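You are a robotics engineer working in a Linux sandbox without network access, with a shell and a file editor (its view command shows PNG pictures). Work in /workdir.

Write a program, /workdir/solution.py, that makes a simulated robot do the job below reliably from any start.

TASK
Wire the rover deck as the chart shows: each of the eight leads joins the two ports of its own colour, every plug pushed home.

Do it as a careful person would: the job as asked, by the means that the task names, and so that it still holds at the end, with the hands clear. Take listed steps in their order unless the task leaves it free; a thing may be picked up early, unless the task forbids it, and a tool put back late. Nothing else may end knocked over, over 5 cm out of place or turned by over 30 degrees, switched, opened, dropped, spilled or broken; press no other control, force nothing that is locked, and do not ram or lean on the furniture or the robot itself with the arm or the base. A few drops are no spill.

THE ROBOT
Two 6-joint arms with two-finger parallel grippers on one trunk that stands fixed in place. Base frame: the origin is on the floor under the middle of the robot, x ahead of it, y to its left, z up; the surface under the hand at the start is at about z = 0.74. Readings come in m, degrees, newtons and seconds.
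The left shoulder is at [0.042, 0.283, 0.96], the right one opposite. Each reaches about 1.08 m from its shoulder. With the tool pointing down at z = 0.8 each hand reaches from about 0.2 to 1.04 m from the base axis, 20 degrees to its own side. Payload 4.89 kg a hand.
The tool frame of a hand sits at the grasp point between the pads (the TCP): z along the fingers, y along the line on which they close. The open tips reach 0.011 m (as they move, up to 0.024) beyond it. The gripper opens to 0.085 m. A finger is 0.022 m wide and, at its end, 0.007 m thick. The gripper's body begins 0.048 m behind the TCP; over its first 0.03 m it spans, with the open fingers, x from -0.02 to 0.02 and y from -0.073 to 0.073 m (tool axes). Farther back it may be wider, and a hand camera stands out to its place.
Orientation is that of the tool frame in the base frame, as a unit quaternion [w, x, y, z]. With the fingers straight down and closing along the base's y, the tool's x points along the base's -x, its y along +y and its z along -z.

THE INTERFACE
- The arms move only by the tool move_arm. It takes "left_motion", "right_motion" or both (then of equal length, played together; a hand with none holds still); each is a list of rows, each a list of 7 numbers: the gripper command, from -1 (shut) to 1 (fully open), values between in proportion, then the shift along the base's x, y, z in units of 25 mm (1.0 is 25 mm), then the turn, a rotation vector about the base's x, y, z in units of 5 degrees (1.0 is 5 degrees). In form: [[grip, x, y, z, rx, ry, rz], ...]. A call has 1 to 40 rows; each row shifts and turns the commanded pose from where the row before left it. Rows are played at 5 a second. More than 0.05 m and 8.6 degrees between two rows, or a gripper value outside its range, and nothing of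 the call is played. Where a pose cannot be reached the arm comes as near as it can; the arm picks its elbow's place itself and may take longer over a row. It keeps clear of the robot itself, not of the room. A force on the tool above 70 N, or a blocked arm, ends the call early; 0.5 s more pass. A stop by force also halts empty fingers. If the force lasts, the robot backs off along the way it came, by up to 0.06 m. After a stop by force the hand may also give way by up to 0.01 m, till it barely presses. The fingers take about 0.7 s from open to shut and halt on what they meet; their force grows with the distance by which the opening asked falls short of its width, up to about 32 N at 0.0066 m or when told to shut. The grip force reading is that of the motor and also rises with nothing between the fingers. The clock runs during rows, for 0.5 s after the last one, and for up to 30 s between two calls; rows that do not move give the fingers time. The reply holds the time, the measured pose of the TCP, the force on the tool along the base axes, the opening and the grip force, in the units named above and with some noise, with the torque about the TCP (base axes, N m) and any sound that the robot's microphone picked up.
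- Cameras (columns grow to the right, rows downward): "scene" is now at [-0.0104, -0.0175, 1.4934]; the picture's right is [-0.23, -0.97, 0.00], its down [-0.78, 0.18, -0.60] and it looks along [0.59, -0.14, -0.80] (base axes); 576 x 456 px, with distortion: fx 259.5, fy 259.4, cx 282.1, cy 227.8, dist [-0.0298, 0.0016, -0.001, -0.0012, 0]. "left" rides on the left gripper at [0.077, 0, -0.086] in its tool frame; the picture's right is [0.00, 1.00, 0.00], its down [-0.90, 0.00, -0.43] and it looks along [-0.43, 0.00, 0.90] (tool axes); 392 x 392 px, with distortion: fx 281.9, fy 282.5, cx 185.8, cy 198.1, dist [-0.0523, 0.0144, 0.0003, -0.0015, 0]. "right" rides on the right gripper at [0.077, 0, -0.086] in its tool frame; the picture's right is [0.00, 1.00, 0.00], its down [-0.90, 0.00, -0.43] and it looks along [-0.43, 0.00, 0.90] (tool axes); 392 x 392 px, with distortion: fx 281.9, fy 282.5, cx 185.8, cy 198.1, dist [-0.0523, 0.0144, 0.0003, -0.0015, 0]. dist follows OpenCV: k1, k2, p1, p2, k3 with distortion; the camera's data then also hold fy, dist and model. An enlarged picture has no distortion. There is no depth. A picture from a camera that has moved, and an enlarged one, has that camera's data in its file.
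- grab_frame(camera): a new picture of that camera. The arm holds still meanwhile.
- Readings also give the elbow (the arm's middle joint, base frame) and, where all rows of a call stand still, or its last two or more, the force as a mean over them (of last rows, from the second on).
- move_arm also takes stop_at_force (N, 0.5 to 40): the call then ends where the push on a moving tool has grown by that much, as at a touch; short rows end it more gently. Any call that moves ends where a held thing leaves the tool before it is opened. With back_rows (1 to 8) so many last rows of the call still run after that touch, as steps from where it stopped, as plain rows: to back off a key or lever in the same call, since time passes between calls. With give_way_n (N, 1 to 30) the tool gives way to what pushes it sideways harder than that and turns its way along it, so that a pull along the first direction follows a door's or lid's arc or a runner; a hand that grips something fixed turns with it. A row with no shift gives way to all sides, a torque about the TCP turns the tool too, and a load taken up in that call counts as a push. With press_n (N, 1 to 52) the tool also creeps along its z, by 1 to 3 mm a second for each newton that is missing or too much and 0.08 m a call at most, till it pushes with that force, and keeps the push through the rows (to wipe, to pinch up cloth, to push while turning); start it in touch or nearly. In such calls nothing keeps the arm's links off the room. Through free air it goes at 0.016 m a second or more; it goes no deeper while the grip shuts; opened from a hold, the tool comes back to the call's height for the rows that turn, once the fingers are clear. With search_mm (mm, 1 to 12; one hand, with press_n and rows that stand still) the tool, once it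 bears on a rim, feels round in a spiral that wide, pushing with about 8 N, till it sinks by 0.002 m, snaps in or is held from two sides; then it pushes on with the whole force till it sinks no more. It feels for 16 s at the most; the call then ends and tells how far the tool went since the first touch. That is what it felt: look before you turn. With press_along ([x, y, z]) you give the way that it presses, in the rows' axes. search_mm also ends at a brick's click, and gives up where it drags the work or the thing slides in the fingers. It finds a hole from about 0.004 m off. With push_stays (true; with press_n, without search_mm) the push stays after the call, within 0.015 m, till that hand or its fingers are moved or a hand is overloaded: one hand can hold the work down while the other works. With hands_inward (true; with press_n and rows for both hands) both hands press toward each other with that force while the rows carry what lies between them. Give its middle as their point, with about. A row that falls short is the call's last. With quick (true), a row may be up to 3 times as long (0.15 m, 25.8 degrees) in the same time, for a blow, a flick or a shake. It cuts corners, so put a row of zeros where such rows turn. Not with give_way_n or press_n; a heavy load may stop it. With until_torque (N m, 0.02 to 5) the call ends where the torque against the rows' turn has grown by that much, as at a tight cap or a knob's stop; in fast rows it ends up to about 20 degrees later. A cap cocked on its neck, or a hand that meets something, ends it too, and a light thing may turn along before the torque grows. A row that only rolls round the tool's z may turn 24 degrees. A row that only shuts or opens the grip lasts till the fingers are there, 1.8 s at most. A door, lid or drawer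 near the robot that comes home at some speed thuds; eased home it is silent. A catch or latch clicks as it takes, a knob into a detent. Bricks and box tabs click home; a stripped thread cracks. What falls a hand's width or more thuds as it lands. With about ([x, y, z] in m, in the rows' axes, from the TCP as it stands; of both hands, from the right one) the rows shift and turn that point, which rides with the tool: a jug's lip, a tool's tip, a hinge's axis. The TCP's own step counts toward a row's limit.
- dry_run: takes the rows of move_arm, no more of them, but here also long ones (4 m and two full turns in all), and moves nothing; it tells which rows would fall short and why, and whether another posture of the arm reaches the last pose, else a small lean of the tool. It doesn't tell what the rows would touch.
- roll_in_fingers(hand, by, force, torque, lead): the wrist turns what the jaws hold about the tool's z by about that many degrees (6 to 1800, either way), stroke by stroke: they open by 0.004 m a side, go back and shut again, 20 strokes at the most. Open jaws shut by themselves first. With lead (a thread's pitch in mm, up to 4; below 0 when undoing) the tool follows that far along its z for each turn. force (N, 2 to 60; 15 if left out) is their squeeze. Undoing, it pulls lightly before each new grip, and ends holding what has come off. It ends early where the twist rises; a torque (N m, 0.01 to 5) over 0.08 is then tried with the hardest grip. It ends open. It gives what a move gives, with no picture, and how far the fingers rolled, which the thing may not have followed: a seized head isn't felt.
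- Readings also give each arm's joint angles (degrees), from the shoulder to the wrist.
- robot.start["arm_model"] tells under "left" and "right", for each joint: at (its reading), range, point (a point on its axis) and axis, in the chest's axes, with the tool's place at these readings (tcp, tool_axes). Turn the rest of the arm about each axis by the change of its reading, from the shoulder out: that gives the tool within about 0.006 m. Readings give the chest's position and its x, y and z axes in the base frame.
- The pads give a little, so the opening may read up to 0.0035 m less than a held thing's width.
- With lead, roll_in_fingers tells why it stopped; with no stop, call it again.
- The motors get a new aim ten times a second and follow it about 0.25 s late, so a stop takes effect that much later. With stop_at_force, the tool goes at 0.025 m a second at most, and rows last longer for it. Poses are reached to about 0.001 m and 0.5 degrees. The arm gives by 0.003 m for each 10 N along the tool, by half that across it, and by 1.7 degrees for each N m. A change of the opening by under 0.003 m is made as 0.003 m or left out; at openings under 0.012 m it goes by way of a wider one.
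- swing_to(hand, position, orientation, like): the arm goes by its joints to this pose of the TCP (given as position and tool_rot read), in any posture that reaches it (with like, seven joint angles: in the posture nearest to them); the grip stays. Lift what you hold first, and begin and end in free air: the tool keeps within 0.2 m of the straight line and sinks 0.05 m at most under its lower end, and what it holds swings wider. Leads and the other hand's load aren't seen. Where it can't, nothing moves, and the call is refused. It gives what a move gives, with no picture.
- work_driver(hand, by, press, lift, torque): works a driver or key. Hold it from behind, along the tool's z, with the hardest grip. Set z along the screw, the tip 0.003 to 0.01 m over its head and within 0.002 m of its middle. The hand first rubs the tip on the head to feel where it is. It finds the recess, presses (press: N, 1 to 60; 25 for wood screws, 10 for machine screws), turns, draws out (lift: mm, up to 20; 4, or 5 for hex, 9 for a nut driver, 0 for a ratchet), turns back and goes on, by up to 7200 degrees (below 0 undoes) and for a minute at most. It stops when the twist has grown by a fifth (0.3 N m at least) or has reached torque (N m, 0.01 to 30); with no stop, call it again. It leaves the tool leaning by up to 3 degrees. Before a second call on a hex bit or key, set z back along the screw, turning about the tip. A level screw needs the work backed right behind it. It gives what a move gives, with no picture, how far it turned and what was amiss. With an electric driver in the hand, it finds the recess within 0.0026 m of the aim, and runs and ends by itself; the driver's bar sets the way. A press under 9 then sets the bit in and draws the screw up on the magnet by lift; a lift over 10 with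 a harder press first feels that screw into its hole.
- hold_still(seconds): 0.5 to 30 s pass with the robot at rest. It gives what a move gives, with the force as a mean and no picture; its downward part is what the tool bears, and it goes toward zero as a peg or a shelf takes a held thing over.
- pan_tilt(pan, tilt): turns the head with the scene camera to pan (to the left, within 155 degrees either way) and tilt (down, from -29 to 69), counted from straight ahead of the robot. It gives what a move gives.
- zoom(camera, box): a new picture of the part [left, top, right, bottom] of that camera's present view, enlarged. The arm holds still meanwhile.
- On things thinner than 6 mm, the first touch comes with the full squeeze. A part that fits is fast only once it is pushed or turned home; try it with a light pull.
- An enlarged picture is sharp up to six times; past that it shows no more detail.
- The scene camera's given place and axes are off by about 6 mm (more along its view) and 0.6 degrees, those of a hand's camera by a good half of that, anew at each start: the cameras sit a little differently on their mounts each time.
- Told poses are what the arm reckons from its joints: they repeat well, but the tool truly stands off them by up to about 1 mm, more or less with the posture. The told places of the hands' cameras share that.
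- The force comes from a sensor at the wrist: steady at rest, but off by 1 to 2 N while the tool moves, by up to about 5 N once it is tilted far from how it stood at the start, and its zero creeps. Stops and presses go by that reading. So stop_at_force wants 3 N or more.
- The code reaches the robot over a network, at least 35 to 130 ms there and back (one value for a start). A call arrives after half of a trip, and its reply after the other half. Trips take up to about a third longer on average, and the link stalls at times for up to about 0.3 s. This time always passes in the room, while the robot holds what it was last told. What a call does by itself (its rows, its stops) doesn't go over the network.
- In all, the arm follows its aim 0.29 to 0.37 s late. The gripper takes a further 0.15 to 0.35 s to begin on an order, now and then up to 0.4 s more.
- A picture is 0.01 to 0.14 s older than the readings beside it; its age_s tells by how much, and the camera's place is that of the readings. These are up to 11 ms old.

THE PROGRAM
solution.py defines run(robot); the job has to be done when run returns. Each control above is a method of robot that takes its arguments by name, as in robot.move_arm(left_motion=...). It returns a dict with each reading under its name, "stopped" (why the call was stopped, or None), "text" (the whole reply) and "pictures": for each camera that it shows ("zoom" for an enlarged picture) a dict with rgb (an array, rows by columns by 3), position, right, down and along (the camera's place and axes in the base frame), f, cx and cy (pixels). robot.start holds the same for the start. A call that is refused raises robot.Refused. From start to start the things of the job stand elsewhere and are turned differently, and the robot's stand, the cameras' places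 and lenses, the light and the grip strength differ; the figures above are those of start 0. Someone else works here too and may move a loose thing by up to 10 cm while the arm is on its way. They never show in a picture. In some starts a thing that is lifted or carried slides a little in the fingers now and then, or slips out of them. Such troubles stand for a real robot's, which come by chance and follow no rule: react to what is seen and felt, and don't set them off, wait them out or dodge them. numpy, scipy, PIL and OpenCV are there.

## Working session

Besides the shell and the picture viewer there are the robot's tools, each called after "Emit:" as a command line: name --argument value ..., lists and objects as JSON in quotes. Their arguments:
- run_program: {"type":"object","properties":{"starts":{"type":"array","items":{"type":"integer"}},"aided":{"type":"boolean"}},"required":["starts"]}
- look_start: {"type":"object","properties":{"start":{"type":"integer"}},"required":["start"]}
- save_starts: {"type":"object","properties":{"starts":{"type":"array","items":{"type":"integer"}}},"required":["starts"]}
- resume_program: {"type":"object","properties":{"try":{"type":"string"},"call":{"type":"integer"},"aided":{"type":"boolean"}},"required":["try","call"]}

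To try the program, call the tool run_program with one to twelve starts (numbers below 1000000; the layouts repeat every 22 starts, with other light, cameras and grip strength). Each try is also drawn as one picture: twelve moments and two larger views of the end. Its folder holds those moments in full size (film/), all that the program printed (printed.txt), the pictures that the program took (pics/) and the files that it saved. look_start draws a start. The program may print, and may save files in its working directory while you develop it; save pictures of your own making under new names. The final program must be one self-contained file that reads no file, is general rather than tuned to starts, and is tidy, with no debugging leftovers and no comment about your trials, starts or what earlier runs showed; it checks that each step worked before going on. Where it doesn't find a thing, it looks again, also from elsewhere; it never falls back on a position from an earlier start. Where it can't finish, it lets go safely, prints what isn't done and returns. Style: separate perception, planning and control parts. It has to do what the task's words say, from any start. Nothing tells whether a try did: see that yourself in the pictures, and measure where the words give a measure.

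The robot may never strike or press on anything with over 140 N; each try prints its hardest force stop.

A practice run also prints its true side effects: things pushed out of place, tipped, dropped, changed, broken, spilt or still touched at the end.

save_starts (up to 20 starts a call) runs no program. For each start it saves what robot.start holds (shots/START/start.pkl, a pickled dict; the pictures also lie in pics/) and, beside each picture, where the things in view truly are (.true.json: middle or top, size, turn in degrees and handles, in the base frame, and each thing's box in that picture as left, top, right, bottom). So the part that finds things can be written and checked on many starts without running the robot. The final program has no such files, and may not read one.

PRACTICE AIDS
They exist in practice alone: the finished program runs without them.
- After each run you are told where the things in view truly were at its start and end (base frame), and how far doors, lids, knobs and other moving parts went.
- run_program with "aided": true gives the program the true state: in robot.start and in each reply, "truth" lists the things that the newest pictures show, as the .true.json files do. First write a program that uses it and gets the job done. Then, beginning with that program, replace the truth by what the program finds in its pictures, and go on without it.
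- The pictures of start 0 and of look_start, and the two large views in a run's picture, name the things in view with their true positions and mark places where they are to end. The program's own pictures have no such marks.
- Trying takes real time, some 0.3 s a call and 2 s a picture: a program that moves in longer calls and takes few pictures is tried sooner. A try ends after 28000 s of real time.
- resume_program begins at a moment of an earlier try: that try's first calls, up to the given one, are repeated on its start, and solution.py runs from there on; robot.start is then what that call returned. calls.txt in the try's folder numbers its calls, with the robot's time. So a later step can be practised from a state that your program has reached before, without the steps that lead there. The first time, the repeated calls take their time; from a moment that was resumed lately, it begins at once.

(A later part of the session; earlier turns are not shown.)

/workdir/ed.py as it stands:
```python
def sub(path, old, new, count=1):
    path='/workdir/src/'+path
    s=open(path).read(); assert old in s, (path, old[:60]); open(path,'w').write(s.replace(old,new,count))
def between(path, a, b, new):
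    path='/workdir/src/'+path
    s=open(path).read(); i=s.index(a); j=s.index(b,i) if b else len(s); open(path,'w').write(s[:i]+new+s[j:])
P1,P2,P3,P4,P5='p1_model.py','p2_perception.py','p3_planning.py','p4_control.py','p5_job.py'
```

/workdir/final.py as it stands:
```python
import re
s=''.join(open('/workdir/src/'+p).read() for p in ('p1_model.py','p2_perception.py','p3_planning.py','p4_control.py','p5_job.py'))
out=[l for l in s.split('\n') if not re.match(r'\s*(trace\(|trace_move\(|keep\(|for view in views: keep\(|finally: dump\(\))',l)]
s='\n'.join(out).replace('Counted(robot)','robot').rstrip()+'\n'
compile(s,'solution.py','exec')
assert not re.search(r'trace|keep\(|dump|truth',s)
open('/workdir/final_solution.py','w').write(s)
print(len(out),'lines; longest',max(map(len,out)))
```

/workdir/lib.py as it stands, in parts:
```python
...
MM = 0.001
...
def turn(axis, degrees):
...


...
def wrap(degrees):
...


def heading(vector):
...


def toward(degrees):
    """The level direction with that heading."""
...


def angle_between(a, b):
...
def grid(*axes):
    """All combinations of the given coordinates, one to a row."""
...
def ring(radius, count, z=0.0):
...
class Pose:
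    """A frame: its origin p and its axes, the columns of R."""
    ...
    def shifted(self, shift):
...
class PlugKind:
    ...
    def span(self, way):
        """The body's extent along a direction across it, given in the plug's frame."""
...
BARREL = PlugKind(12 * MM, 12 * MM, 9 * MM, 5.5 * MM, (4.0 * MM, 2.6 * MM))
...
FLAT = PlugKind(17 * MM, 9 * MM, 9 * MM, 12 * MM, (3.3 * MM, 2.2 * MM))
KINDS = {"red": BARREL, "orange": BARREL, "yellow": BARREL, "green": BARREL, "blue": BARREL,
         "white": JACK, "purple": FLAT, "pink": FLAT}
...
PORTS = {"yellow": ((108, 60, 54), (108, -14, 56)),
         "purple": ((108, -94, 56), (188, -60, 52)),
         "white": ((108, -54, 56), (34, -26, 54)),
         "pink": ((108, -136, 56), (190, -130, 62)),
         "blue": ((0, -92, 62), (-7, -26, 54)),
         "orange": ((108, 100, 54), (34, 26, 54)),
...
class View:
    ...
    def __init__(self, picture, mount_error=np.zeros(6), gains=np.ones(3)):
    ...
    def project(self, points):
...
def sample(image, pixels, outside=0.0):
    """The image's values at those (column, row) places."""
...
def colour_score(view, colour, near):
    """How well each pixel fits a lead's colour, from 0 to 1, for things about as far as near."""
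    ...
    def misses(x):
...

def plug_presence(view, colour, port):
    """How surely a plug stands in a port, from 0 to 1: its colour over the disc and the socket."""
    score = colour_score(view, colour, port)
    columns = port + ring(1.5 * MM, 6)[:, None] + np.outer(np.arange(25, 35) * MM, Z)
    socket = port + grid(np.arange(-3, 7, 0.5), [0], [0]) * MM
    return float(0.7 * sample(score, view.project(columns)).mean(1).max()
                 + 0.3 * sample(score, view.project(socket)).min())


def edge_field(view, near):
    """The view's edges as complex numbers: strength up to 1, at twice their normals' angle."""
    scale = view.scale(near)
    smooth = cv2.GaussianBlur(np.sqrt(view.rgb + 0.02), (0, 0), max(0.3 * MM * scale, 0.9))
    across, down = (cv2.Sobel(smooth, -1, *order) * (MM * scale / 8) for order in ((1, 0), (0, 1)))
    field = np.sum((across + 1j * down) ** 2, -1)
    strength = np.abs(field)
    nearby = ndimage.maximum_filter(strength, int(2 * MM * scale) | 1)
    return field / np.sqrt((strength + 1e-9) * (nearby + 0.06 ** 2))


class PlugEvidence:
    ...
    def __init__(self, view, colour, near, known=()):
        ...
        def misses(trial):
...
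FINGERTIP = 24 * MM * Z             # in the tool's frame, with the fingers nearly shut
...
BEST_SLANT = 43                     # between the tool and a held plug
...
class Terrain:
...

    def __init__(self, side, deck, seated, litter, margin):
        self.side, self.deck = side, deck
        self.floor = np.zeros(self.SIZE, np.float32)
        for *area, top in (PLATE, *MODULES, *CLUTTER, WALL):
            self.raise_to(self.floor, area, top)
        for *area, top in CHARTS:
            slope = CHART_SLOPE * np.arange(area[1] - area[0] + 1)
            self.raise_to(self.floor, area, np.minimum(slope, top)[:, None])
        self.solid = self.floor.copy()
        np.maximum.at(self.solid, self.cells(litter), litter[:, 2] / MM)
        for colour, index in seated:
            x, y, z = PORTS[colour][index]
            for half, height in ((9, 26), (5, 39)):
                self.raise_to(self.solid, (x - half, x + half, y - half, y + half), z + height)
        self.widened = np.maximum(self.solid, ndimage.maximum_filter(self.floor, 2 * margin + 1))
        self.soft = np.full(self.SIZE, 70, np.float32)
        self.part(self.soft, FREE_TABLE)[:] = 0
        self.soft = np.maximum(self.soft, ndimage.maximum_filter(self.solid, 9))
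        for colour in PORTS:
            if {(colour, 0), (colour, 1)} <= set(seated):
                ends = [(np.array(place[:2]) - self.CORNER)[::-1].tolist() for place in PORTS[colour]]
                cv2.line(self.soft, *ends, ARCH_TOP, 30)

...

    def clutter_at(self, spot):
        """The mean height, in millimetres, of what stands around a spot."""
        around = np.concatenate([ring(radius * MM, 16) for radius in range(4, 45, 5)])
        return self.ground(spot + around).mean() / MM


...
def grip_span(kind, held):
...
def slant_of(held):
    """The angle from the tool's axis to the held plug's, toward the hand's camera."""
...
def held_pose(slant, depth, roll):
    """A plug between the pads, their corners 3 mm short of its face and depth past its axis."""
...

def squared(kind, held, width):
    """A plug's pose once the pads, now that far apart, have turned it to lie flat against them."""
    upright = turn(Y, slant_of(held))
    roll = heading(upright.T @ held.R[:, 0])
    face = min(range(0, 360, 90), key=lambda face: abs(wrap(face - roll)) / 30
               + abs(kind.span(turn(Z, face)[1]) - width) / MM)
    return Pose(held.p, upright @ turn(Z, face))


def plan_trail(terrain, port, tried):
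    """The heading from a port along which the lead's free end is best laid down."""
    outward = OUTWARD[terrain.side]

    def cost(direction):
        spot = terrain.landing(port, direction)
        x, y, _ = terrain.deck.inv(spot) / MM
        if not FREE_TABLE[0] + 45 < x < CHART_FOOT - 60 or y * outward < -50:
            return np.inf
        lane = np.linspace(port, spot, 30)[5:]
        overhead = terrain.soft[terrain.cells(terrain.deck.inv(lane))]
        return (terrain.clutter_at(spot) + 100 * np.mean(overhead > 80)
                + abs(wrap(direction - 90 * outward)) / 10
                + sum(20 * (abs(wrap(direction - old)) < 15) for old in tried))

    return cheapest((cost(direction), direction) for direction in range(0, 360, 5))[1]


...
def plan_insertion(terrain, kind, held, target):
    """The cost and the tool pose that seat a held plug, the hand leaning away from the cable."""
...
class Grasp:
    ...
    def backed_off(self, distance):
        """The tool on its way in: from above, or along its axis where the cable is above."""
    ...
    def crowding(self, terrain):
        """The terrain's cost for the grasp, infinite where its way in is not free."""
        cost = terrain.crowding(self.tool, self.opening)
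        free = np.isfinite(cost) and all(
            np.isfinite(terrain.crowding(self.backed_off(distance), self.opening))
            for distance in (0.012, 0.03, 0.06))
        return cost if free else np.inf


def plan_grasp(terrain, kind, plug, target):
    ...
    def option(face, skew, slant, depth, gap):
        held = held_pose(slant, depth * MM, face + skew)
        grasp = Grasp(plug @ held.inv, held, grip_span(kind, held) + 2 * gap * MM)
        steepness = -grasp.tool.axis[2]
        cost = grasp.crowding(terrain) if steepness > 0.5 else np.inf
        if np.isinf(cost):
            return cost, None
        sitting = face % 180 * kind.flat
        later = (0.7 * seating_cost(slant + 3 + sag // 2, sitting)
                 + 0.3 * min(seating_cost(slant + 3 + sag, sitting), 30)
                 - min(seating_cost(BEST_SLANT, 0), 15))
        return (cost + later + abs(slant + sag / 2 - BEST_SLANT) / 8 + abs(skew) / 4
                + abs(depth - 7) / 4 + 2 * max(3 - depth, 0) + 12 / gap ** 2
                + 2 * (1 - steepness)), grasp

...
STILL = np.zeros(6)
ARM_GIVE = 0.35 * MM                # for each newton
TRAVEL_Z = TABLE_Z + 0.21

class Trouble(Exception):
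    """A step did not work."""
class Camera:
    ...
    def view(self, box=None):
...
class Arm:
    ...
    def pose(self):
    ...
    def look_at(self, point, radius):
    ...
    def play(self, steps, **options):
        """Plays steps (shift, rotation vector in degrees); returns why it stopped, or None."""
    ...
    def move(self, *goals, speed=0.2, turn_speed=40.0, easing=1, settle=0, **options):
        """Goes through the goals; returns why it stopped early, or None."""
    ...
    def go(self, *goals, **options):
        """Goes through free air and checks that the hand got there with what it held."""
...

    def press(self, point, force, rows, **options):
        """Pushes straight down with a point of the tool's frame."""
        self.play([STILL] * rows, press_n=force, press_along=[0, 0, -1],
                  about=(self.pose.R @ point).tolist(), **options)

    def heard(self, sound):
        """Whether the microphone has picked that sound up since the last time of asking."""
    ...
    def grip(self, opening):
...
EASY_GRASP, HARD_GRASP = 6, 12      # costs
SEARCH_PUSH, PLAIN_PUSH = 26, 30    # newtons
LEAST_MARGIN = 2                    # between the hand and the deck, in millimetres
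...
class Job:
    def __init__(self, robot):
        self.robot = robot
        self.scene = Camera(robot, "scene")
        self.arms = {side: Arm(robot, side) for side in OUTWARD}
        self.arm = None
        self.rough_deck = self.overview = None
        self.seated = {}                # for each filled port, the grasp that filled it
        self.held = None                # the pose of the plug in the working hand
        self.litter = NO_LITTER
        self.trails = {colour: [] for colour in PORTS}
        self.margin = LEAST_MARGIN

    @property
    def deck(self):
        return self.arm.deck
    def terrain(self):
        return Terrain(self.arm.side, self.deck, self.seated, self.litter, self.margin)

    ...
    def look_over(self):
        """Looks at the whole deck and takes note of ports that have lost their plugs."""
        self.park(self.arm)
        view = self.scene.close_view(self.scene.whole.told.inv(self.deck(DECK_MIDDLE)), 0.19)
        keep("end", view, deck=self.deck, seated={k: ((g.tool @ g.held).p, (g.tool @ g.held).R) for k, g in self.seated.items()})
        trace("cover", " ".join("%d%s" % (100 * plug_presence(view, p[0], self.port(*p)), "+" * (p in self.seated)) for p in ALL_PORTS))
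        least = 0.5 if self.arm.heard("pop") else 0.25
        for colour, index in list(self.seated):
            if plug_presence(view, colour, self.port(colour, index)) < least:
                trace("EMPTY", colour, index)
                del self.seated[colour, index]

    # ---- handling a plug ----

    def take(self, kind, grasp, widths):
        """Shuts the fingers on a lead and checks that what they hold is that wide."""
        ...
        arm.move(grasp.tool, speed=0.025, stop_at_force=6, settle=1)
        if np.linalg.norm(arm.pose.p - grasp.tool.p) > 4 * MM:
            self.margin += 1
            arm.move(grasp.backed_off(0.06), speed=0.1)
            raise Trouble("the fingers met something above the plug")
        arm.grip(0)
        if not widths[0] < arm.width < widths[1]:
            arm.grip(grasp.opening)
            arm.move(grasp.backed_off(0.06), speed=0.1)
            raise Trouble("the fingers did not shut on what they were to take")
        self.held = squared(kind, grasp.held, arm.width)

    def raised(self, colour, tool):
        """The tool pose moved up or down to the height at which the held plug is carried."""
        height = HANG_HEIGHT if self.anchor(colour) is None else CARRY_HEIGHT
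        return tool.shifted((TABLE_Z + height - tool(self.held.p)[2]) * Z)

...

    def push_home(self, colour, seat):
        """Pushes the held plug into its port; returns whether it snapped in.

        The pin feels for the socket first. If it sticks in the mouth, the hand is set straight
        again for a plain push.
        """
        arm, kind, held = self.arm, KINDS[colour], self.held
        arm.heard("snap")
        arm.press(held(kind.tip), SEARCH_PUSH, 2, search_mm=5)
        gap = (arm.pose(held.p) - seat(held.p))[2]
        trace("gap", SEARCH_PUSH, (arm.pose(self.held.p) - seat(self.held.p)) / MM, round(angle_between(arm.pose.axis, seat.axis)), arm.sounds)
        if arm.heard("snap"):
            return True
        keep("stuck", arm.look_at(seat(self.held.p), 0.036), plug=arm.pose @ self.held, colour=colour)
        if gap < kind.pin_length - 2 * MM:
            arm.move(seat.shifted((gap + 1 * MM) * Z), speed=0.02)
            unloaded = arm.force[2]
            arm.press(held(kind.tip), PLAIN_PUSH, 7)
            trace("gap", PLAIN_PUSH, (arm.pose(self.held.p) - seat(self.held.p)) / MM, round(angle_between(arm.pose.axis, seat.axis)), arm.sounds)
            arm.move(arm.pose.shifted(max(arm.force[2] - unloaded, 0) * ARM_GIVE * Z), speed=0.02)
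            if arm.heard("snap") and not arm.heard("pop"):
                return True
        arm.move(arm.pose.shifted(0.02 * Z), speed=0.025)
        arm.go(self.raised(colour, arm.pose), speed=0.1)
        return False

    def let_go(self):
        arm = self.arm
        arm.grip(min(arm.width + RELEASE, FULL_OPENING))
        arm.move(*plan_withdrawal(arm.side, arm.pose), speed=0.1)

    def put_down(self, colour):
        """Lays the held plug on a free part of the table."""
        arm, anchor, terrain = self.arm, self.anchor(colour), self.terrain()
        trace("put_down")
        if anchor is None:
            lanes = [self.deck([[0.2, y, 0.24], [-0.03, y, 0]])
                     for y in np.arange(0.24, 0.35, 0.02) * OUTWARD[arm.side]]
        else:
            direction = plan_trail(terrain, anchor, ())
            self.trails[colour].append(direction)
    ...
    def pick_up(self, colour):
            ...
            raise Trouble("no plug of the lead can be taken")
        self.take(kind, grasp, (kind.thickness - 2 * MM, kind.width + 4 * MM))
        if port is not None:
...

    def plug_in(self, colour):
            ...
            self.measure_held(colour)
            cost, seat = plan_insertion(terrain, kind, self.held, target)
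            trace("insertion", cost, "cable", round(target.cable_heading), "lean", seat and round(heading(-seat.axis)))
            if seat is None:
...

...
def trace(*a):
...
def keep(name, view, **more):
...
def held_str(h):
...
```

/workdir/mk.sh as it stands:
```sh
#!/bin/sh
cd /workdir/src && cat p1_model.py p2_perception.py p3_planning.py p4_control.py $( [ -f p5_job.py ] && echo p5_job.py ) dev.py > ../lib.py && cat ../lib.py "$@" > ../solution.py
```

```bash
cd /workdir && cat > e.py <<'EOF'
from ed import *
between(P2,'def plug_presence','def edge_field','''def across_socket(view, port):
    return view.project(port + grid(np.arange(-3, 7, 0.5), [0], [0]) * MM)


def plug_presence(view, colour, port):
    """How surely a plug stands in a port, from 0 to 1: its colour over the disc and the socket."""
    score = colour_score(view, colour, port)
    columns = port + ring(1.5 * MM, 6)[:, None] + np.outer(np.arange(25, 35) * MM, Z)
    return float(0.7 * sample(score, view.project(columns)).mean(1).max()
                 + 0.3 * sample(score, across_socket(view, port)).min())


def socket_shows(view, port):
    """Whether a port's socket is to be seen, with no plug or cable in front of it."""
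    covers = [sample(colour_score(view, colour, port), across_socket(view, port))
              for colour in PORTS]
    return np.max(covers, 0).min() < 0.3


''')
between(P5,'        least = 0.5 if self.arm.heard("pop")','    # ---- handling a plug','''        unseen = [port for port in self.seated
                  if plug_presence(view, port[0], self.port(*port)) < 0.42]
        bare = [port for port in unseen if socket_shows(view, self.port(*port))]
        for port in unseen if self.arm.heard("pop") and not bare else bare:
            trace("EMPTY", port)
            del self.seated[port]

''')
# squared
between(P3,'def squared','def plan_trail','''def settled(kind, held, width):
    """A plug's pose between pads that far apart: they mostly turn it to lie flat against them."""
    upright = turn(Y, slant_of(held))
    roll = heading(upright.T @ held.R[:, 0])

    def misfit(angle):
        return (abs(wrap(angle - roll)) / 100 + abs(kind.span(turn(Z, angle)[1]) - width) / MM
                + 0.2 * (angle % 90 > 0))

    angles = [*range(0, 360, 90 if kind.flat else 45), roll]
    return Pose(held.p, upright @ turn(Z, min(angles, key=misfit)))


''')
sub(P5,'squared(kind','settled(kind')
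sub(P3,'''        return (cost + later + abs(slant + sag / 2 - BEST_SLANT) / 8 + abs(skew) / 4
                + abs(depth - 7) / 4 + 2 * max(3 - depth, 0) + 12 / gap ** 2
                + 2 * (1 - steepness)), grasp''','''        return (cost + later + abs(slant + sag / 2 - BEST_SLANT) / 8
                + abs(skew) / (2 if kind.flat else 4) + abs(depth - 7) / 4 + 2 * max(3 - depth, 0)
                + 12 / gap ** 2 + 2 * (1 - steepness)), grasp''')
# failed grasps
sub(P3,'''    def __init__(self, side, deck, seated, litter, margin):
        self.side, self.deck = side, deck
''','''    def __init__(self, side, deck, seated, litter, margin, misses):
        self.side, self.deck, self.misses = side, deck, misses
''')
sub(P3,'''    def clutter_at(self, spot):''','''    def misses_near(self, tool):
        """How often a grasp has failed with the tool at about that pose."""
        return sum(np.linalg.norm(tool(FINGERTIP) - miss(FINGERTIP)) < 8 * MM
                   and angle_between(tool.axis, miss.axis) < 12 for miss in self.misses)

    def clutter_at(self, spot):''')
sub(P3,'''        return cost if free else np.inf''','''        return cost + 6 * terrain.misses_near(self.tool) if free else np.inf''')
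sub(P5,'''        self.margin = LEAST_MARGIN

    @property''','''        self.margin = LEAST_MARGIN
        self.misses = []                # tool poses of the grasps that failed on the present lead

    @property''')
sub(P5,'self.seated, self.litter, self.margin)','self.seated, self.litter, self.margin, self.misses)')
sub(P5,'''        self.margin = LEAST_MARGIN
        for _ in range(TRIES''','''        self.margin, self.misses = LEAST_MARGIN, []
        for _ in range(TRIES''')
between(P5,'        if np.linalg.norm(arm.pose.p - grasp.tool.p) > 4 * MM:','    def raised(','''        if np.linalg.norm(arm.pose.p - grasp.tool.p) > 4 * MM:
            self.margin += 1
            trouble = "the fingers met something above the plug"
        else:
            arm.grip(0)
            if widths[0] < arm.width < widths[1]:
                self.held = settled(kind, grasp.held, arm.width)
                return
            arm.grip(grasp.opening)
            trouble = "the fingers did not shut on what they were to take"
        self.misses.append(grasp.tool)
        arm.move(grasp.backed_off(0.06), speed=0.1)
        raise Trouble(trouble)

''')
sub(P5,'''        self.take(kind, grasp, (kind.thickness - 2 * MM, kind.width + 4 * MM))''','''        widest = max(kind.width, grip_span(kind, grasp.held)) + 3.5 * MM
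        self.take(kind, grasp, (kind.thickness - 2 * MM, widest))''')
# push
sub(P4,'''    def press(self, point, force, rows, **options):
        """Pushes straight down with a point of the tool's frame."""
        self.play([STILL] * rows, press_n=force, press_along=[0, 0, -1],
                  about=(self.pose.R @ point).tolist(), **options)
''','''    def press(self, point, force, rows, turning=STILL[3:], **options):
        """Pushes straight down with a point of the tool's frame, turning about it meanwhile."""
        self.play([np.r_[0, 0, 0, turning / rows]] * rows, press_n=force, press_along=[0, 0, -1],
                  about=(self.pose.R @ point).tolist(), **options)
''')
sub(P4,'ARM_GIVE = 0.35 * MM                # for each newton\n','')
sub(P5,'SEARCH_PUSH, PLAIN_PUSH = 26, 30    # newtons','RESTING, TOUCHING, PUSHING = 3, 7, 26   # newtons')
between(P5,'    def push_home','    def let_go','''    def push_home(self, colour, seat):
        """Pushes the held plug into its port; returns whether it snapped in and sank all the way.

        A pin that bears on the rim feels for the socket; one that sticks in its mouth is rocked.
        """
        arm, kind, held = self.arm, KINDS[colour], self.held
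        tip, mouth = held(kind.tip), kind.pin_length - 2 * MM

        def gap():
            return (arm.pose(tip) - seat(tip))[2]

        arm.heard("snap")
        arm.press(tip, TOUCHING, 6)
        trace_gap("touch", arm, tip, seat)
        first_gap = gap()
        arm.press(tip, PUSHING, 6)
        trace_gap("plain", arm, tip, seat)
        if "snap" not in arm.sounds and gap() > mouth:
            keep("stuck", arm.look_at(seat(self.held.p), 0.036), plug=arm.pose @ self.held, colour=colour)
            arm.press(tip, RESTING, 5)
            arm.move(seat.shifted((gap() + 2 * MM) * Z), speed=0.02)
            arm.press(tip, PUSHING, 2, search_mm=5)
            trace_gap("search", arm, tip, seat)
        for axis in (seat.R[:, 1], Z):
            if "snap" not in arm.sounds and (gap() < mouth or kind.flat):
                for rows in (4, -8, 4):
                    arm.press(tip, PUSHING, abs(rows), turning=1.25 * rows * axis)
                    trace_gap("rock", arm, tip, seat)
        snapped = arm.heard("snap")
        blocked = gap() > 2.3 * MM and first_gap - gap() < 5 * MM
        arm.press(tip, RESTING, 5)
        trace_gap("rest %s %s" % (snapped, blocked), arm, tip, seat)
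        if snapped and not blocked:
            return True
        arm.move(arm.pose.shifted(0.025 * Z), speed=0.025)
        if snapped:
            arm.heard("pop")
        arm.go(self.raised(colour, arm.pose), speed=0.1)
        return False

''')
sub(P5,'''            cost, seat = plan_insertion(terrain, kind, self.held, target)
            trace("insertion", cost, "cable",''','''            seat = plan_insertion(terrain, kind, self.held, target)[1]
            trace("insertion", "cable",''')
s=open('/workdir/src/dev.py').read()
s+='''
def trace_gap(name, arm, tip, seat):
    lean = toward(heading(-seat.axis)); B = np.array([lean, np.cross(Z, lean), Z])
    trace('gap', name, (B @ (arm.pose(tip) - seat(tip)) / MM).round(1), arm.sounds)
'''
open('/workdir/src/dev.py','w').write(s)
s=open('/workdir/final.py').read().replace(r'trace_move\(|',r'trace_move\(|trace_gap\(|'); open('/workdir/final.py','w').write(s)
EOF
python3 e.py && ./mk.sh && grep -n "Terrain(" t_*.py | head; python3 - <<'EOF'
import os; os.chdir('/workdir')
from lib import *
for kind,roll,w in ((BARREL,30,12.1),(BARREL,30,16.0),(BARREL,30,15.0),(BARREL,15,12.3),(BARREL,15,14),(BARREL,0,14),(FLAT,8,17.1),(FLAT,8,17.3),(FLAT,8,17.6),(FLAT,0,9.2),(FLAT,98,9.2),(FLAT,98,10.8),(FLAT,90,17)):
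    print(kind.flat,roll,w,held_str(settled(kind,held_pose(45,5*MM,roll),w*MM)), round(grip_span(kind,held_pose(45,5*MM,roll))/MM,2))
EOF
```

```text
t_grid.py:10:            T=Terrain(side,deck,seated,NO_LITTER,2); port=deck(port_place(colour,i))
t_pinch.py:10:        T=Terrain(side,deck,seated,NO_LITTER,2); port=deck(port_place(c,0)); tg=Target(port,plan_trail(T,port,()),True)
t_plan.py:10:            t0=time.time(); T=Terrain(side,deck,seated,NO_LITTER,2); port=deck(port_place(colour,i))
t_x.py:7:  T0=Terrain('right',deck,seated,NO_LITTER,2);T=Terrain('right',deck,seated|{('white',0)},NO_LITTER,2); a0=deck(port_place('white',0)); p1=deck(port_place('white',1)); tg=Target(p1,heading(a0-p1),False)
False 30 12.1 c(-3.5,24.4) a45 r0 15.29
False 30 16.0 c(-3.5,24.4) a45 r45 15.29
False 30 15.0 c(-3.5,24.4) a45 r30 15.29
False 15 12.3 c(-3.5,24.4) a45 r0 14.02
False 15 14 c(-3.5,24.4) a45 r15 14.02
False 0 14 c(-3.5,24.4) a45 r0 12.0
True 8 17.1 c(-3.5,24.4) a45 r0 17.7
True 8 17.3 c(-3.5,24.4) a45 r0 17.7
True 8 17.6 c(-3.5,24.4) a45 r8 17.7
True 0 9.2 c(-3.5,24.4) a45 r90 17.0
True 98 9.2 c(-3.5,24.4) a45 r90 10.89
True 98 10.8 c(-3.5,24.4) a45 r98 10.89
True 90 17 c(-3.5,24.4) a45 r0 9.0
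```

```bash
cd /workdir && cat > e.py <<'EOF'
from ed import *
between(P4,'    def press(','    def heard(','''    def press(self, point, force, rows, rocking=(0, 0, 0), **options):
        """Pushes straight down with a point of the tool's frame.

        Meanwhile the tool rocks once about that point, by a rotation vector to either side.
        """
        turns = np.outer(np.diff(np.sin(np.linspace(0, 2 * np.pi, rows + 1))), rocking)
        self.play(np.c_[np.zeros((rows, 3)), turns], press_n=force, press_along=[0, 0, -1],
                  about=(self.pose.R @ point).tolist(), **options)

''')
between(P5,'        for axis in (seat.R[:, 1], Z):','        snapped = arm.heard("snap")','''        for axis in (seat.R[:, 1], Z):
            if "snap" not in arm.sounds and gap() < mouth:
                arm.press(tip, PUSHING, 18, rocking=5 * axis)
                trace_gap("rock", arm, tip, seat)
''')
EOF
python3 e.py && sed -i 's/NO_LITTER,2)/NO_LITTER,2,[])/g' t_*.py && ./mk.sh && cat > sm.sh <<'EOF'
#!/bin/sh
# summary of troubles
for d in /workdir/runs/$1*; do echo "-- $(basename $d) $(tail -1 $d/log.txt | cut -c1-60)"; grep -E "TROUBLE|EMPTY|UNPLUG|gap (search|rock|rest False|rest True True)" $d/log.txt | sed 's/  */ /g; s/\[ /[/g; s/TROUBLE/T/' | cut -c1-${W:-90} | head -${2:-12}; done
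EOF
python3 -c "print([(n, n%22) for n in (4414,9903,7710,8806,1029,11009,101,102,103,104,105,106)])"
```

```text
[(4414, 14), (9903, 3), (7710, 10), (8806, 6), (1029, 17), (11009, 9), (101, 13), (102, 14), (103, 15), (104, 16), (105, 17), (106, 18)]
```

Emit:
run_program --starts '[4414,9903,7710,11009,440,555,777,1222,1333,1555,1666,1888]' --aided false

```text
start 4414: the program ran to its end; ended at 1009 s after 517 calls; force stops 0; side effects: none; picture: runs/032_start4414/film.png
truly, at the start (base frame, m): red lead middle [0.749, 0.243, 0.743]; red plug middle [0.626, 0.252, 0.746], turned -93.0 degrees; red plug middle [0.873, 0.238, 0.746], turned -93.0 degrees; orange lead middle [0.618, 0.223, 0.743]; orange plug middle [0.494, 0.227, 0.746], turned -91.0 degrees; orange plug middle [0.741, 0.223, 0.746], turned -91.0 degrees; yellow lead middle [0.623, 0.162, 0.743]; yellow plug middle [0.499, 0.166, 0.746], turned -90.0 degrees; yellow plug middle [0.746, 0.163, 0.746], turned -90.0 degrees; green lead middle [0.645, 0.12, 0.743]; green plug middle [0.521, 0.123, 0.746], turned -90.0 degrees; green plug middle [0.769, 0.122, 0.746], turned -90.0 degrees; blue lead middle [0.683, -0.289, 0.743]; blue plug middle [0.559, -0.291, 0.746], turned -90.0 degrees; blue plug middle [0.807, -0.292, 0.746], turned -90.0 degrees; white lead middle [0.657, -0.373, 0.743]
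truly, at the end (base frame, m): red lead middle [0.721, 0.034, 0.844]; red plug middle [0.679, 0.065, 0.808], turned -90.0 degrees; red plug middle [0.759, 0.06, 0.814], turned -90.0 degrees; orange lead middle [0.647, 0.003, 0.839]; orange plug middle [0.679, 0.025, 0.808], turned -90.0 degrees; orange plug middle [0.605, -0.049, 0.808], turned -31.0 degrees; yellow lead middle [0.694, -0.054, 0.873]; yellow plug middle [0.679, -0.089, 0.81], turned -76.0 degrees; yellow plug middle [0.679, -0.015, 0.808], turned 165.0 degrees; green lead middle [0.567, 0.008, 0.845]; green plug middle [0.571, 0.017, 0.816], turned -60.0 degrees; green plug middle [0.564, -0.049, 0.808], turned -2.0 degrees; blue lead middle [0.571, -0.159, 0.858]; blue plug middle [0.571, -0.167, 0.816], turned -135.0 degrees; blue plug middle [0.564, -0.101, 0.808], turned 121.0 degrees; white lead middle [0.656, -0.138, 0.85]
All eight leads are plugged in.

start 9903: the program ran to its end; ended at 1237 s after 613 calls; force stops 0; side effects: none; picture: runs/032_start9903/film.png
truly, at the start (base frame, m): red lead middle [0.674, 0.176, 0.743]; red plug middle [0.563, 0.232, 0.746], turned -115.0 degrees; red plug middle [0.786, 0.126, 0.746], turned -115.0 degrees; orange lead middle [0.569, 0.19, 0.744]; orange plug middle [0.445, 0.191, 0.746], turned -89.0 degrees; orange plug middle [0.693, 0.195, 0.746], turned -88.0 degrees; yellow lead middle [0.516, 0.156, 0.743]; yellow plug middle [0.392, 0.162, 0.746], turned -92.0 degrees; yellow plug middle [0.639, 0.154, 0.746], turned -92.0 degrees; green lead middle [0.562, 0.098, 0.743]; green plug middle [0.439, 0.086, 0.746], turned -83.0 degrees; green plug middle [0.684, 0.115, 0.746], turned -83.0 degrees; blue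 lead middle [0.566, -0.325, 0.743]; blue plug middle [0.442, -0.325, 0.746], turned -91.0 degrees; blue plug middle [0.689, -0.329, 0.746], turned -91.0 degrees; white lead middle [0.549, -0.372, 0.743]
truly, at the end (base frame, m): red lead middle [0.62, -0.015, 0.839]; red plug middle [0.58, 0.015, 0.808], turned -90.0 degrees; red plug middle [0.659, 0.01, 0.814], turned -106.0 degrees; orange lead middle [0.548, -0.047, 0.829]; orange plug middle [0.579, -0.024, 0.808], turned -90.0 degrees; orange plug middle [0.505, -0.099, 0.808], turned -45.0 degrees; yellow lead middle [0.598, -0.114, 0.864]; yellow plug middle [0.579, -0.065, 0.808], turned 1.0 degrees; yellow plug middle [0.579, -0.139, 0.81], turned -1.0 degrees; green lead middle [0.469, -0.041, 0.845]; green plug middle [0.464, -0.099, 0.808], turned 178.0 degrees; green plug middle [0.471, -0.033, 0.816], turned 120.0 degrees; blue lead middle [0.48, -0.203, 0.862]; blue plug middle [0.47, -0.216, 0.816], turned -136.0 degrees; blue plug middle [0.464, -0.151, 0.808], turned 164.0 degrees; white lead middle [0.556, -0.189, 0.846]
The pink lead: the plug sits badly in the fingers.
The orange lead: the plug does not go in.
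All eight leads are plugged in.

start 7710: the program ran to its end; ended at 1129 s after 552 calls; force stops 0; side effects: none; picture: runs/032_start7710/film.png
truly, at the start (base frame, m): red lead middle [0.466, 0.325, 0.743]; red plug middle [0.343, 0.317, 0.746], turned -85.0 degrees; red plug middle [0.589, 0.338, 0.746], turned -85.0 degrees; orange lead middle [0.57, 0.279, 0.743]; orange plug middle [0.451, 0.246, 0.746], turned -74.0 degrees; orange plug middle [0.688, 0.317, 0.746], turned -73.0 degrees; yellow lead middle [0.498, 0.257, 0.743]; yellow plug middle [0.374, 0.264, 0.746], turned -91.0 degrees; yellow plug middle [0.621, 0.252, 0.746], turned -93.0 degrees; green lead middle [0.479, 0.217, 0.743]; green plug middle [0.356, 0.231, 0.746], turned -96.0 degrees; green plug middle [0.603, 0.207, 0.746], turned -96.0 degrees; blue lead middle [0.481, -0.219, 0.743]; blue plug middle [0.357, -0.214, 0.746], turned -93.0 degrees; blue plug middle [0.604, -0.228, 0.746], turned -93.0 degrees; white lead middle [0.476, -0.263, 0.743]
truly, at the end (base frame, m): red lead middle [0.568, 0.084, 0.857]; red plug middle [0.529, 0.115, 0.808], turned -90.0 degrees; red plug middle [0.609, 0.11, 0.814], turned -104.0 degrees; orange lead middle [0.498, 0.051, 0.836]; orange plug middle [0.529, 0.075, 0.808], turned -90.0 degrees; orange plug middle [0.455, 0.001, 0.808], turned -44.0 degrees; yellow lead middle [0.538, 0.004, 0.875]; yellow plug middle [0.529, 0.035, 0.808], turned 1.0 degrees; yellow plug middle [0.529, -0.039, 0.81], turned 90.0 degrees; green lead middle [0.416, 0.058, 0.846]; green plug middle [0.421, 0.067, 0.816], turned -59.0 degrees; green plug middle [0.414, 0.001, 0.808], turned 1.0 degrees; blue lead middle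 [0.423, -0.109, 0.852]; blue plug middle [0.421, -0.117, 0.816], turned -135.0 degrees; blue plug middle [0.414, -0.051, 0.808], turned -179.0 degrees; white lead middle [0.507, -0.085, 0.85]
The purple lead: the plug sits badly in the fingers.
All eight leads are plugged in.

start 11009: the program ran to its end; ended at 1133 s after 580 calls; force stops 0; side effects: none; picture: runs/032_start11009/film.png
truly, at the start (base frame, m): red lead middle [0.671, 0.39, 0.743]; red plug middle [0.547, 0.389, 0.746], turned -88.0 degrees; red plug middle [0.794, 0.396, 0.746], turned -88.0 degrees; orange lead middle [0.702, 0.319, 0.743]; orange plug middle [0.578, 0.322, 0.746], turned -90.0 degrees; orange plug middle [0.826, 0.32, 0.746], turned -90.0 degrees; yellow lead middle [0.599, 0.273, 0.743]; yellow plug middle [0.476, 0.268, 0.746], turned -87.0 degrees; yellow plug middle [0.723, 0.282, 0.746], turned -87.0 degrees; green lead middle [0.569, 0.219, 0.743]; green plug middle [0.445, 0.212, 0.746], turned -86.0 degrees; green plug middle [0.692, 0.231, 0.746], turned -86.0 degrees; blue lead middle [0.672, -0.215, 0.743]; blue plug middle [0.548, -0.208, 0.746], turned -94.0 degrees; blue plug middle [0.795, -0.227, 0.746], turned -94.0 degrees; white lead middle [0.607, -0.27, 0.743]
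truly, at the end (base frame, m): red lead middle [0.669, 0.134, 0.842]; red plug middle [0.629, 0.165, 0.808], turned -90.0 degrees; red plug middle [0.709, 0.16, 0.814], turned -106.0 degrees; orange lead middle [0.597, 0.103, 0.841]; orange plug middle [0.629, 0.125, 0.808], turned -90.0 degrees; orange plug middle [0.555, 0.051, 0.808], turned -32.0 degrees; yellow lead middle [0.647, 0.04, 0.868]; yellow plug middle [0.629, 0.085, 0.808], turned 1.0 degrees; yellow plug middle [0.629, 0.011, 0.81], turned 15.0 degrees; green lead middle [0.518, 0.107, 0.847]; green plug middle [0.521, 0.117, 0.816], turned -60.0 degrees; green plug middle [0.514, 0.051, 0.808], turned 0.0 degrees; blue lead middle [0.528, -0.034, 0.875]; blue plug middle [0.521, -0.067, 0.816], turned -150.0 degrees; blue plug middle [0.514, -0.001, 0.808], turned 179.0 degrees; white lead middle [0.6, -0.039, 0.847]
The purple lead: the plug sits badly in the fingers.
All eight leads are plugged in.

start 440: the program ran to its end; ended at 1008 s after 533 calls; force stops 0; side effects: none; picture: runs/032_start440/film.png
truly, at the start (base frame, m): red lead middle [0.671, 0.208, 0.743]; red plug middle [0.55, 0.235, 0.746], turned -102.0 degrees; red plug middle [0.792, 0.185, 0.746], turned -102.0 degrees; orange lead middle [0.53, 0.16, 0.743]; orange plug middle [0.406, 0.163, 0.746], turned -90.0 degrees; orange plug middle [0.653, 0.162, 0.746], turned -90.0 degrees; yellow lead middle [0.553, 0.117, 0.743]; yellow plug middle [0.429, 0.115, 0.746], turned -88.0 degrees; yellow plug middle [0.677, 0.123, 0.746], turned -88.0 degrees; green lead middle [0.615, 0.07, 0.743]; green plug middle [0.491, 0.069, 0.746], turned -88.0 degrees; green plug middle [0.738, 0.076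, 0.746], turned -88.0 degrees; blue lead middle [0.564, -0.327, 0.743]; blue plug middle [0.44, -0.325, 0.746], turned -92.0 degrees; blue plug middle [0.688, -0.334, 0.746], turned -92.0 degrees; white lead middle [0.562, -0.368, 0.743]
truly, at the end (base frame, m): red lead middle [0.619, -0.016, 0.843]; red plug middle [0.579, 0.015, 0.808], turned -90.0 degrees; red plug middle [0.659, 0.01, 0.814], turned -105.0 degrees; orange lead middle [0.548, -0.047, 0.84]; orange plug middle [0.579, -0.025, 0.808], turned -90.0 degrees; orange plug middle [0.505, -0.099, 0.808], turned -30.0 degrees; yellow lead middle [0.598, -0.112, 0.866]; yellow plug middle [0.579, -0.065, 0.808], turned 0.0 degrees; yellow plug middle [0.579, -0.139, 0.81], turned 0.0 degrees; green lead middle [0.469, -0.041, 0.847]; green plug middle [0.464, -0.099, 0.808], turned 179.0 degrees; green plug middle [0.471, -0.033, 0.816], turned 120.0 degrees; blue lead middle [0.469, -0.208, 0.859]; blue plug middle [0.471, -0.217, 0.816], turned -135.0 degrees; blue plug middle [0.464, -0.151, 0.808], turned 120.0 degrees; white lead middle [0.556, -0.188, 0.85]
All eight leads are plugged in.

start 555: the program ran to its end; ended at 1016 s after 528 calls; force stops 0; side effects: none; picture: runs/032_start555/film.png
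truly, at the start (base frame, m): red lead middle [0.589, 0.37, 0.743]; red plug middle [0.466, 0.369, 0.746], turned -89.0 degrees; red plug middle [0.713, 0.375, 0.746], turned -89.0 degrees; orange lead middle [0.663, 0.291, 0.743]; orange plug middle [0.54, 0.305, 0.746], turned -95.0 degrees; orange plug middle [0.787, 0.285, 0.746], turned -93.0 degrees; yellow lead middle [0.592, 0.283, 0.743]; yellow plug middle [0.47, 0.301, 0.746], turned -97.0 degrees; yellow plug middle [0.716, 0.272, 0.746], turned -95.0 degrees; green lead middle [0.526, 0.239, 0.743]; green plug middle [0.403, 0.225, 0.746], turned -82.0 degrees; green plug middle [0.649, 0.257, 0.746], turned -82.0 degrees; blue lead middle [0.531, -0.175, 0.743]; blue plug middle [0.407, -0.176, 0.746], turned -91.0 degrees; blue plug middle [0.655, -0.179, 0.746], turned -91.0 degrees; white lead middle [0.568, -0.216, 0.743]
truly, at the end (base frame, m): red lead middle [0.62, 0.135, 0.856]; red plug middle [0.579, 0.165, 0.808], turned -89.0 degrees; red plug middle [0.659, 0.16, 0.814], turned -105.0 degrees; orange lead middle [0.548, 0.104, 0.852]; orange plug middle [0.578, 0.125, 0.808], turned -90.0 degrees; orange plug middle [0.505, 0.051, 0.808], turned -30.0 degrees; yellow lead middle [0.588, 0.054, 0.875]; yellow plug middle [0.579, 0.085, 0.808], turned 0.0 degrees; yellow plug middle [0.579, 0.011, 0.81], turned 106.0 degrees; green lead middle [0.468, 0.108, 0.856]; green plug middle [0.464, 0.051, 0.808], turned -179.0 degrees; green plug middle [0.471, 0.117, 0.816], turned 135.0 degrees; blue lead middle [0.477, -0.056, 0.859]; blue plug middle [0.471, -0.067, 0.816], turned -136.0 degrees; blue plug middle [0.464, -0.001, 0.808], turned 180.0 degrees; white lead middle [0.559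, -0.035, 0.85]
The pink lead: the plug sits badly in the fingers.
All eight leads are plugged in.

start 777: the program ran to its end; ended at 1081 s after 574 calls; force stops 0; side effects: none; picture: runs/032_start777/film.png
truly, at the start (base frame, m): red lead middle [0.681, 0.365, 0.743]; red plug middle [0.557, 0.372, 0.746], turned -90.0 degrees; red plug middle [0.804, 0.364, 0.746], turned -91.0 degrees; orange lead middle [0.579, 0.362, 0.745]; orange plug middle [0.457, 0.349, 0.746], turned -84.0 degrees; orange plug middle [0.702, 0.379, 0.746], turned -86.0 degrees; yellow lead middle [0.542, 0.279, 0.743]; yellow plug middle [0.418, 0.287, 0.746], turned -93.0 degrees; yellow plug middle [0.666, 0.275, 0.746], turned -93.0 degrees; green lead middle [0.521, 0.229, 0.743]; green plug middle [0.398, 0.225, 0.746], turned -87.0 degrees; green plug middle [0.645, 0.237, 0.746], turned -87.0 degrees; blue lead middle [0.574, -0.182, 0.743]; blue plug middle [0.45, -0.18, 0.746], turned -92.0 degrees; blue plug middle [0.697, -0.189, 0.746], turned -92.0 degrees; white lead middle [0.578, -0.255, 0.744]
truly, at the end (base frame, m): red lead middle [0.619, 0.133, 0.853]; red plug middle [0.579, 0.165, 0.808], turned -91.0 degrees; red plug middle [0.659, 0.16, 0.814], turned -105.0 degrees; orange lead middle [0.547, 0.103, 0.841]; orange plug middle [0.579, 0.125, 0.808], turned -89.0 degrees; orange plug middle [0.505, 0.051, 0.808], turned -30.0 degrees; yellow lead middle [0.587, 0.057, 0.875]; yellow plug middle [0.579, 0.085, 0.808], turned 1.0 degrees; yellow plug middle [0.579, 0.011, 0.81], turned 105.0 degrees; green lead middle [0.47, 0.108, 0.847]; green plug middle [0.471, 0.117, 0.816], turned -59.0 degrees; green plug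 middle [0.465, 0.051, 0.808], turned 0.0 degrees; blue lead middle [0.477, -0.055, 0.859]; blue plug middle [0.471, -0.066, 0.816], turned -136.0 degrees; blue plug middle [0.464, -0.001, 0.808], turned 179.0 degrees; white lead middle [0.557, -0.035, 0.851]
All eight leads are plugged in.

start 1222: the program ran to its end; ended at 974 s after 503 calls; force stops 0; side effects: none; picture: runs/032_start1222/film.png
truly, at the start (base frame, m): red lead middle [0.578, 0.22, 0.743]; red plug middle [0.456, 0.242, 0.746], turned -99.0 degrees; red plug middle [0.7, 0.204, 0.746], turned -99.0 degrees; orange lead middle [0.627, 0.158, 0.743]; orange plug middle [0.503, 0.151, 0.746], turned -86.0 degrees; orange plug middle [0.75, 0.169, 0.746], turned -86.0 degrees; yellow lead middle [0.463, 0.216, 0.743]; yellow plug middle [0.344, 0.252, 0.746], turned -106.0 degrees; yellow plug middle [0.582, 0.184, 0.746], turned -106.0 degrees; green lead middle [0.554, 0.127, 0.743]; green plug middle [0.431, 0.13, 0.746], turned -90.0 degrees; green plug middle [0.678, 0.129, 0.746], turned -90.0 degrees; blue lead middle [0.504, -0.294, 0.743]; blue plug middle [0.38, -0.298, 0.746], turned -89.0 degrees; blue plug middle [0.627, -0.295, 0.746], turned -89.0 degrees; white lead middle [0.505, -0.328, 0.743]
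truly, at the end (base frame, m): red lead middle [0.569, 0.033, 0.849]; red plug middle [0.53, 0.065, 0.808], turned -90.0 degrees; red plug middle [0.609, 0.06, 0.814], turned -106.0 degrees; orange lead middle [0.499, 0.004, 0.85]; orange plug middle [0.529, 0.025, 0.808], turned -89.0 degrees; orange plug middle [0.455, -0.049, 0.808], turned -30.0 degrees; yellow lead middle [0.548, -0.062, 0.866]; yellow plug middle [0.529, -0.015, 0.808], turned 0.0 degrees; yellow plug middle [0.529, -0.089, 0.81], turned 1.0 degrees; green lead middle [0.417, 0.007, 0.845]; green plug middle [0.421, 0.017, 0.816], turned -59.0 degrees; green plug middle [0.414, -0.049, 0.808], turned -1.0 degrees; blue lead middle [0.418, -0.153, 0.87]; blue plug middle [0.421, -0.166, 0.816], turned -152.0 degrees; blue plug middle [0.414, -0.101, 0.808], turned 90.0 degrees; white lead middle [0.499, -0.139, 0.848]
The purple lead: the plug sits badly in the fingers.
All eight leads are plugged in.

start 1333: the program ran to its end; ended at 975 s after 519 calls; force stops 0; side effects: none; picture: runs/032_start1333/film.png
truly, at the start (base frame, m): red lead middle [0.629, 0.283, 0.743]; red plug middle [0.512, 0.322, 0.746], turned -107.0 degrees; red plug middle [0.748, 0.249, 0.746], turned -107.0 degrees; orange lead middle [0.538, 0.315, 0.743]; orange plug middle [0.415, 0.3, 0.746], turned -82.0 degrees; orange plug middle [0.66, 0.335, 0.746], turned -82.0 degrees; yellow lead middle [0.562, 0.237, 0.743]; yellow plug middle [0.439, 0.229, 0.746], turned -85.0 degrees; yellow plug middle [0.685, 0.25, 0.746], turned -85.0 degrees; green lead middle [0.544, 0.177, 0.743]; green plug middle [0.42, 0.179, 0.746], turned -90.0 degrees; green plug middle [0.667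, 0.18, 0.746], turned -90.0 degrees; blue lead middle [0.628, -0.259, 0.743]; blue plug middle [0.51, -0.222, 0.746], turned -109.0 degrees; blue plug middle [0.744, -0.3, 0.746], turned -109.0 degrees; white lead middle [0.535, -0.298, 0.743]
truly, at the end (base frame, m): red lead middle [0.619, 0.084, 0.844]; red plug middle [0.579, 0.115, 0.808], turned -90.0 degrees; red plug middle [0.659, 0.11, 0.814], turned -104.0 degrees; orange lead middle [0.547, 0.053, 0.841]; orange plug middle [0.579, 0.075, 0.808], turned -90.0 degrees; orange plug middle [0.505, 0.001, 0.808], turned -29.0 degrees; yellow lead middle [0.587, 0.006, 0.874]; yellow plug middle [0.579, 0.035, 0.808], turned 1.0 degrees; yellow plug middle [0.579, -0.039, 0.81], turned 90.0 degrees; green lead middle [0.467, 0.057, 0.846]; green plug middle [0.471, 0.067, 0.816], turned -59.0 degrees; green plug middle [0.464, 0.001, 0.808], turned 0.0 degrees; blue lead middle [0.481, -0.102, 0.863]; blue plug middle [0.471, -0.116, 0.816], turned -137.0 degrees; blue plug middle [0.464, -0.051, 0.808], turned 179.0 degrees; white lead middle [0.556, -0.088, 0.845]
All eight leads are plugged in.

start 1555: the program ran to its end; ended at 899 s after 466 calls; force stops 0; side effects: none; picture: runs/032_start1555/film.png
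truly, at the start (base frame, m): red lead middle [0.623, 0.358, 0.743]; red plug middle [0.499, 0.357, 0.746], turned -88.0 degrees; red plug middle [0.747, 0.364, 0.746], turned -88.0 degrees; orange lead middle [0.669, 0.302, 0.743]; orange plug middle [0.546, 0.315, 0.746], turned -94.0 degrees; orange plug middle [0.793, 0.295, 0.746], turned -93.0 degrees; yellow lead middle [0.578, 0.3, 0.743]; yellow plug middle [0.456, 0.324, 0.746], turned -102.0 degrees; yellow plug middle [0.701, 0.287, 0.746], turned -96.0 degrees; green lead middle [0.572, 0.247, 0.743]; green plug middle [0.449, 0.264, 0.746], turned -97.0 degrees; green plug middle [0.695, 0.234, 0.746], turned -97.0 degrees; blue lead middle [0.628, -0.181, 0.743]; blue plug middle [0.504, -0.189, 0.746], turned -87.0 degrees; blue plug middle [0.752, -0.178, 0.746], turned -87.0 degrees; white lead middle [0.641, -0.243, 0.743]
truly, at the end (base frame, m): red lead middle [0.669, 0.134, 0.843]; red plug middle [0.629, 0.165, 0.808], turned -90.0 degrees; red plug middle [0.709, 0.16, 0.814], turned -104.0 degrees; orange lead middle [0.597, 0.103, 0.843]; orange plug middle [0.629, 0.125, 0.808], turned -90.0 degrees; orange plug middle [0.555, 0.051, 0.808], turned -31.0 degrees; yellow lead middle [0.639, 0.053, 0.875]; yellow plug middle [0.629, 0.085, 0.808], turned 1.0 degrees; yellow plug middle [0.629, 0.011, 0.81], turned 105.0 degrees; green lead middle [0.531, 0.084, 0.875]; green plug middle [0.521, 0.117, 0.816], turned -30.0 degrees; green plug middle [0.514, 0.051, 0.808], turned 0.0 degrees; blue lead middle [0.527, -0.049, 0.87]; blue plug middle [0.521, -0.067, 0.816], turned -139.0 degrees; blue plug middle [0.514, -0.001, 0.808], turned 120.0 degrees; white lead middle [0.606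, -0.036, 0.85]
All eight leads are plugged in.

start 1666: the program ran to its end; ended at 961 s after 503 calls; force stops 0; side effects: none; picture: runs/032_start1666/film.png
truly, at the start (base frame, m): red lead middle [0.522, 0.332, 0.743]; red plug middle [0.398, 0.331, 0.746], turned -89.0 degrees; red plug middle [0.646, 0.337, 0.746], turned -89.0 degrees; orange lead middle [0.546, 0.271, 0.743]; orange plug middle [0.423, 0.287, 0.746], turned -96.0 degrees; orange plug middle [0.669, 0.259, 0.746], turned -96.0 degrees; yellow lead middle [0.635, 0.203, 0.746]; yellow plug middle [0.514, 0.179, 0.746], turned -69.0 degrees; yellow plug middle [0.758, 0.211, 0.746], turned -90.0 degrees; green lead middle [0.513, 0.215, 0.743]; green plug middle [0.393, 0.245, 0.746], turned -103.0 degrees; green plug middle [0.634, 0.189, 0.746], turned -103.0 degrees; blue lead middle [0.635, -0.252, 0.743]; blue plug middle [0.514, -0.227, 0.746], turned -103.0 degrees; blue plug middle [0.755, -0.282, 0.746], turned -103.0 degrees; white lead middle [0.526, -0.265, 0.743]
truly, at the end (base frame, m): red lead middle [0.62, 0.084, 0.842]; red plug middle [0.579, 0.115, 0.808], turned -90.0 degrees; red plug middle [0.659, 0.11, 0.814], turned -105.0 degrees; orange lead middle [0.548, 0.052, 0.839]; orange plug middle [0.58, 0.075, 0.808], turned -90.0 degrees; orange plug middle [0.505, 0.001, 0.808], turned -31.0 degrees; yellow lead middle [0.586, 0.007, 0.875]; yellow plug middle [0.579, 0.035, 0.808], turned 0.0 degrees; yellow plug middle [0.579, -0.039, 0.81], turned 90.0 degrees; green lead middle [0.467, 0.057, 0.845]; green plug middle [0.472, 0.067, 0.816], turned -60.0 degrees; green plug middle [0.464, 0.001, 0.808], turned 0.0 degrees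; blue lead middle [0.481, -0.103, 0.863]; blue plug middle [0.471, -0.117, 0.816], turned -135.0 degrees; blue plug middle [0.464, -0.051, 0.808], turned 180.0 degrees; white lead middle [0.556, -0.088, 0.843]
All eight leads are plugged in.

start 1888: the program ran to its end; ended at 996 s after 510 calls; force stops 0; side effects: none; picture: runs/032_start1888/film.png
truly, at the start (base frame, m): red lead middle [0.578, 0.275, 0.743]; red plug middle [0.455, 0.264, 0.746], turned -84.0 degrees; red plug middle [0.701, 0.291, 0.746], turned -84.0 degrees; orange lead middle [0.721, 0.215, 0.743]; orange plug middle [0.598, 0.216, 0.746], turned -89.0 degrees; orange plug middle [0.845, 0.219, 0.746], turned -89.0 degrees; yellow lead middle [0.631, 0.198, 0.743]; yellow plug middle [0.507, 0.205, 0.746], turned -92.0 degrees; yellow plug middle [0.754, 0.196, 0.746], turned -92.0 degrees; green lead middle [0.583, 0.145, 0.743]; green plug middle [0.459, 0.14, 0.746], turned -87.0 degrees; green plug middle [0.706, 0.154, 0.746], turned -87.0 degrees; blue lead middle [0.601, -0.293, 0.743]; blue plug middle [0.477, -0.29, 0.746], turned -92.0 degrees; blue plug middle [0.724, -0.3, 0.746], turned -92.0 degrees; white lead middle [0.565, -0.363, 0.743]
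truly, at the end (base frame, m): red lead middle [0.671, 0.035, 0.843]; red plug middle [0.629, 0.065, 0.808], turned -89.0 degrees; red plug middle [0.709, 0.061, 0.814], turned -90.0 degrees; orange lead middle [0.6, 0.0, 0.851]; orange plug middle [0.629, 0.025, 0.808], turned -90.0 degrees; orange plug middle [0.555, -0.049, 0.808], turned -45.0 degrees; yellow lead middle [0.639, -0.044, 0.874]; yellow plug middle [0.629, -0.015, 0.808], turned 0.0 degrees; yellow plug middle [0.629, -0.089, 0.81], turned 90.0 degrees; green lead middle [0.521, 0.009, 0.858]; green plug middle [0.514, -0.049, 0.808], turned -89.0 degrees; green plug middle [0.521, 0.017, 0.816], turned 136.0 degrees; blue lead middle [0.528, -0.156, 0.86]; blue plug middle [0.521, -0.167, 0.816], turned -135.0 degrees; blue plug middle [0.514, -0.101, 0.808], turned 165.0 degrees; white lead middle [0.607, -0.137, 0.847]
All eight leads are plugged in.
```

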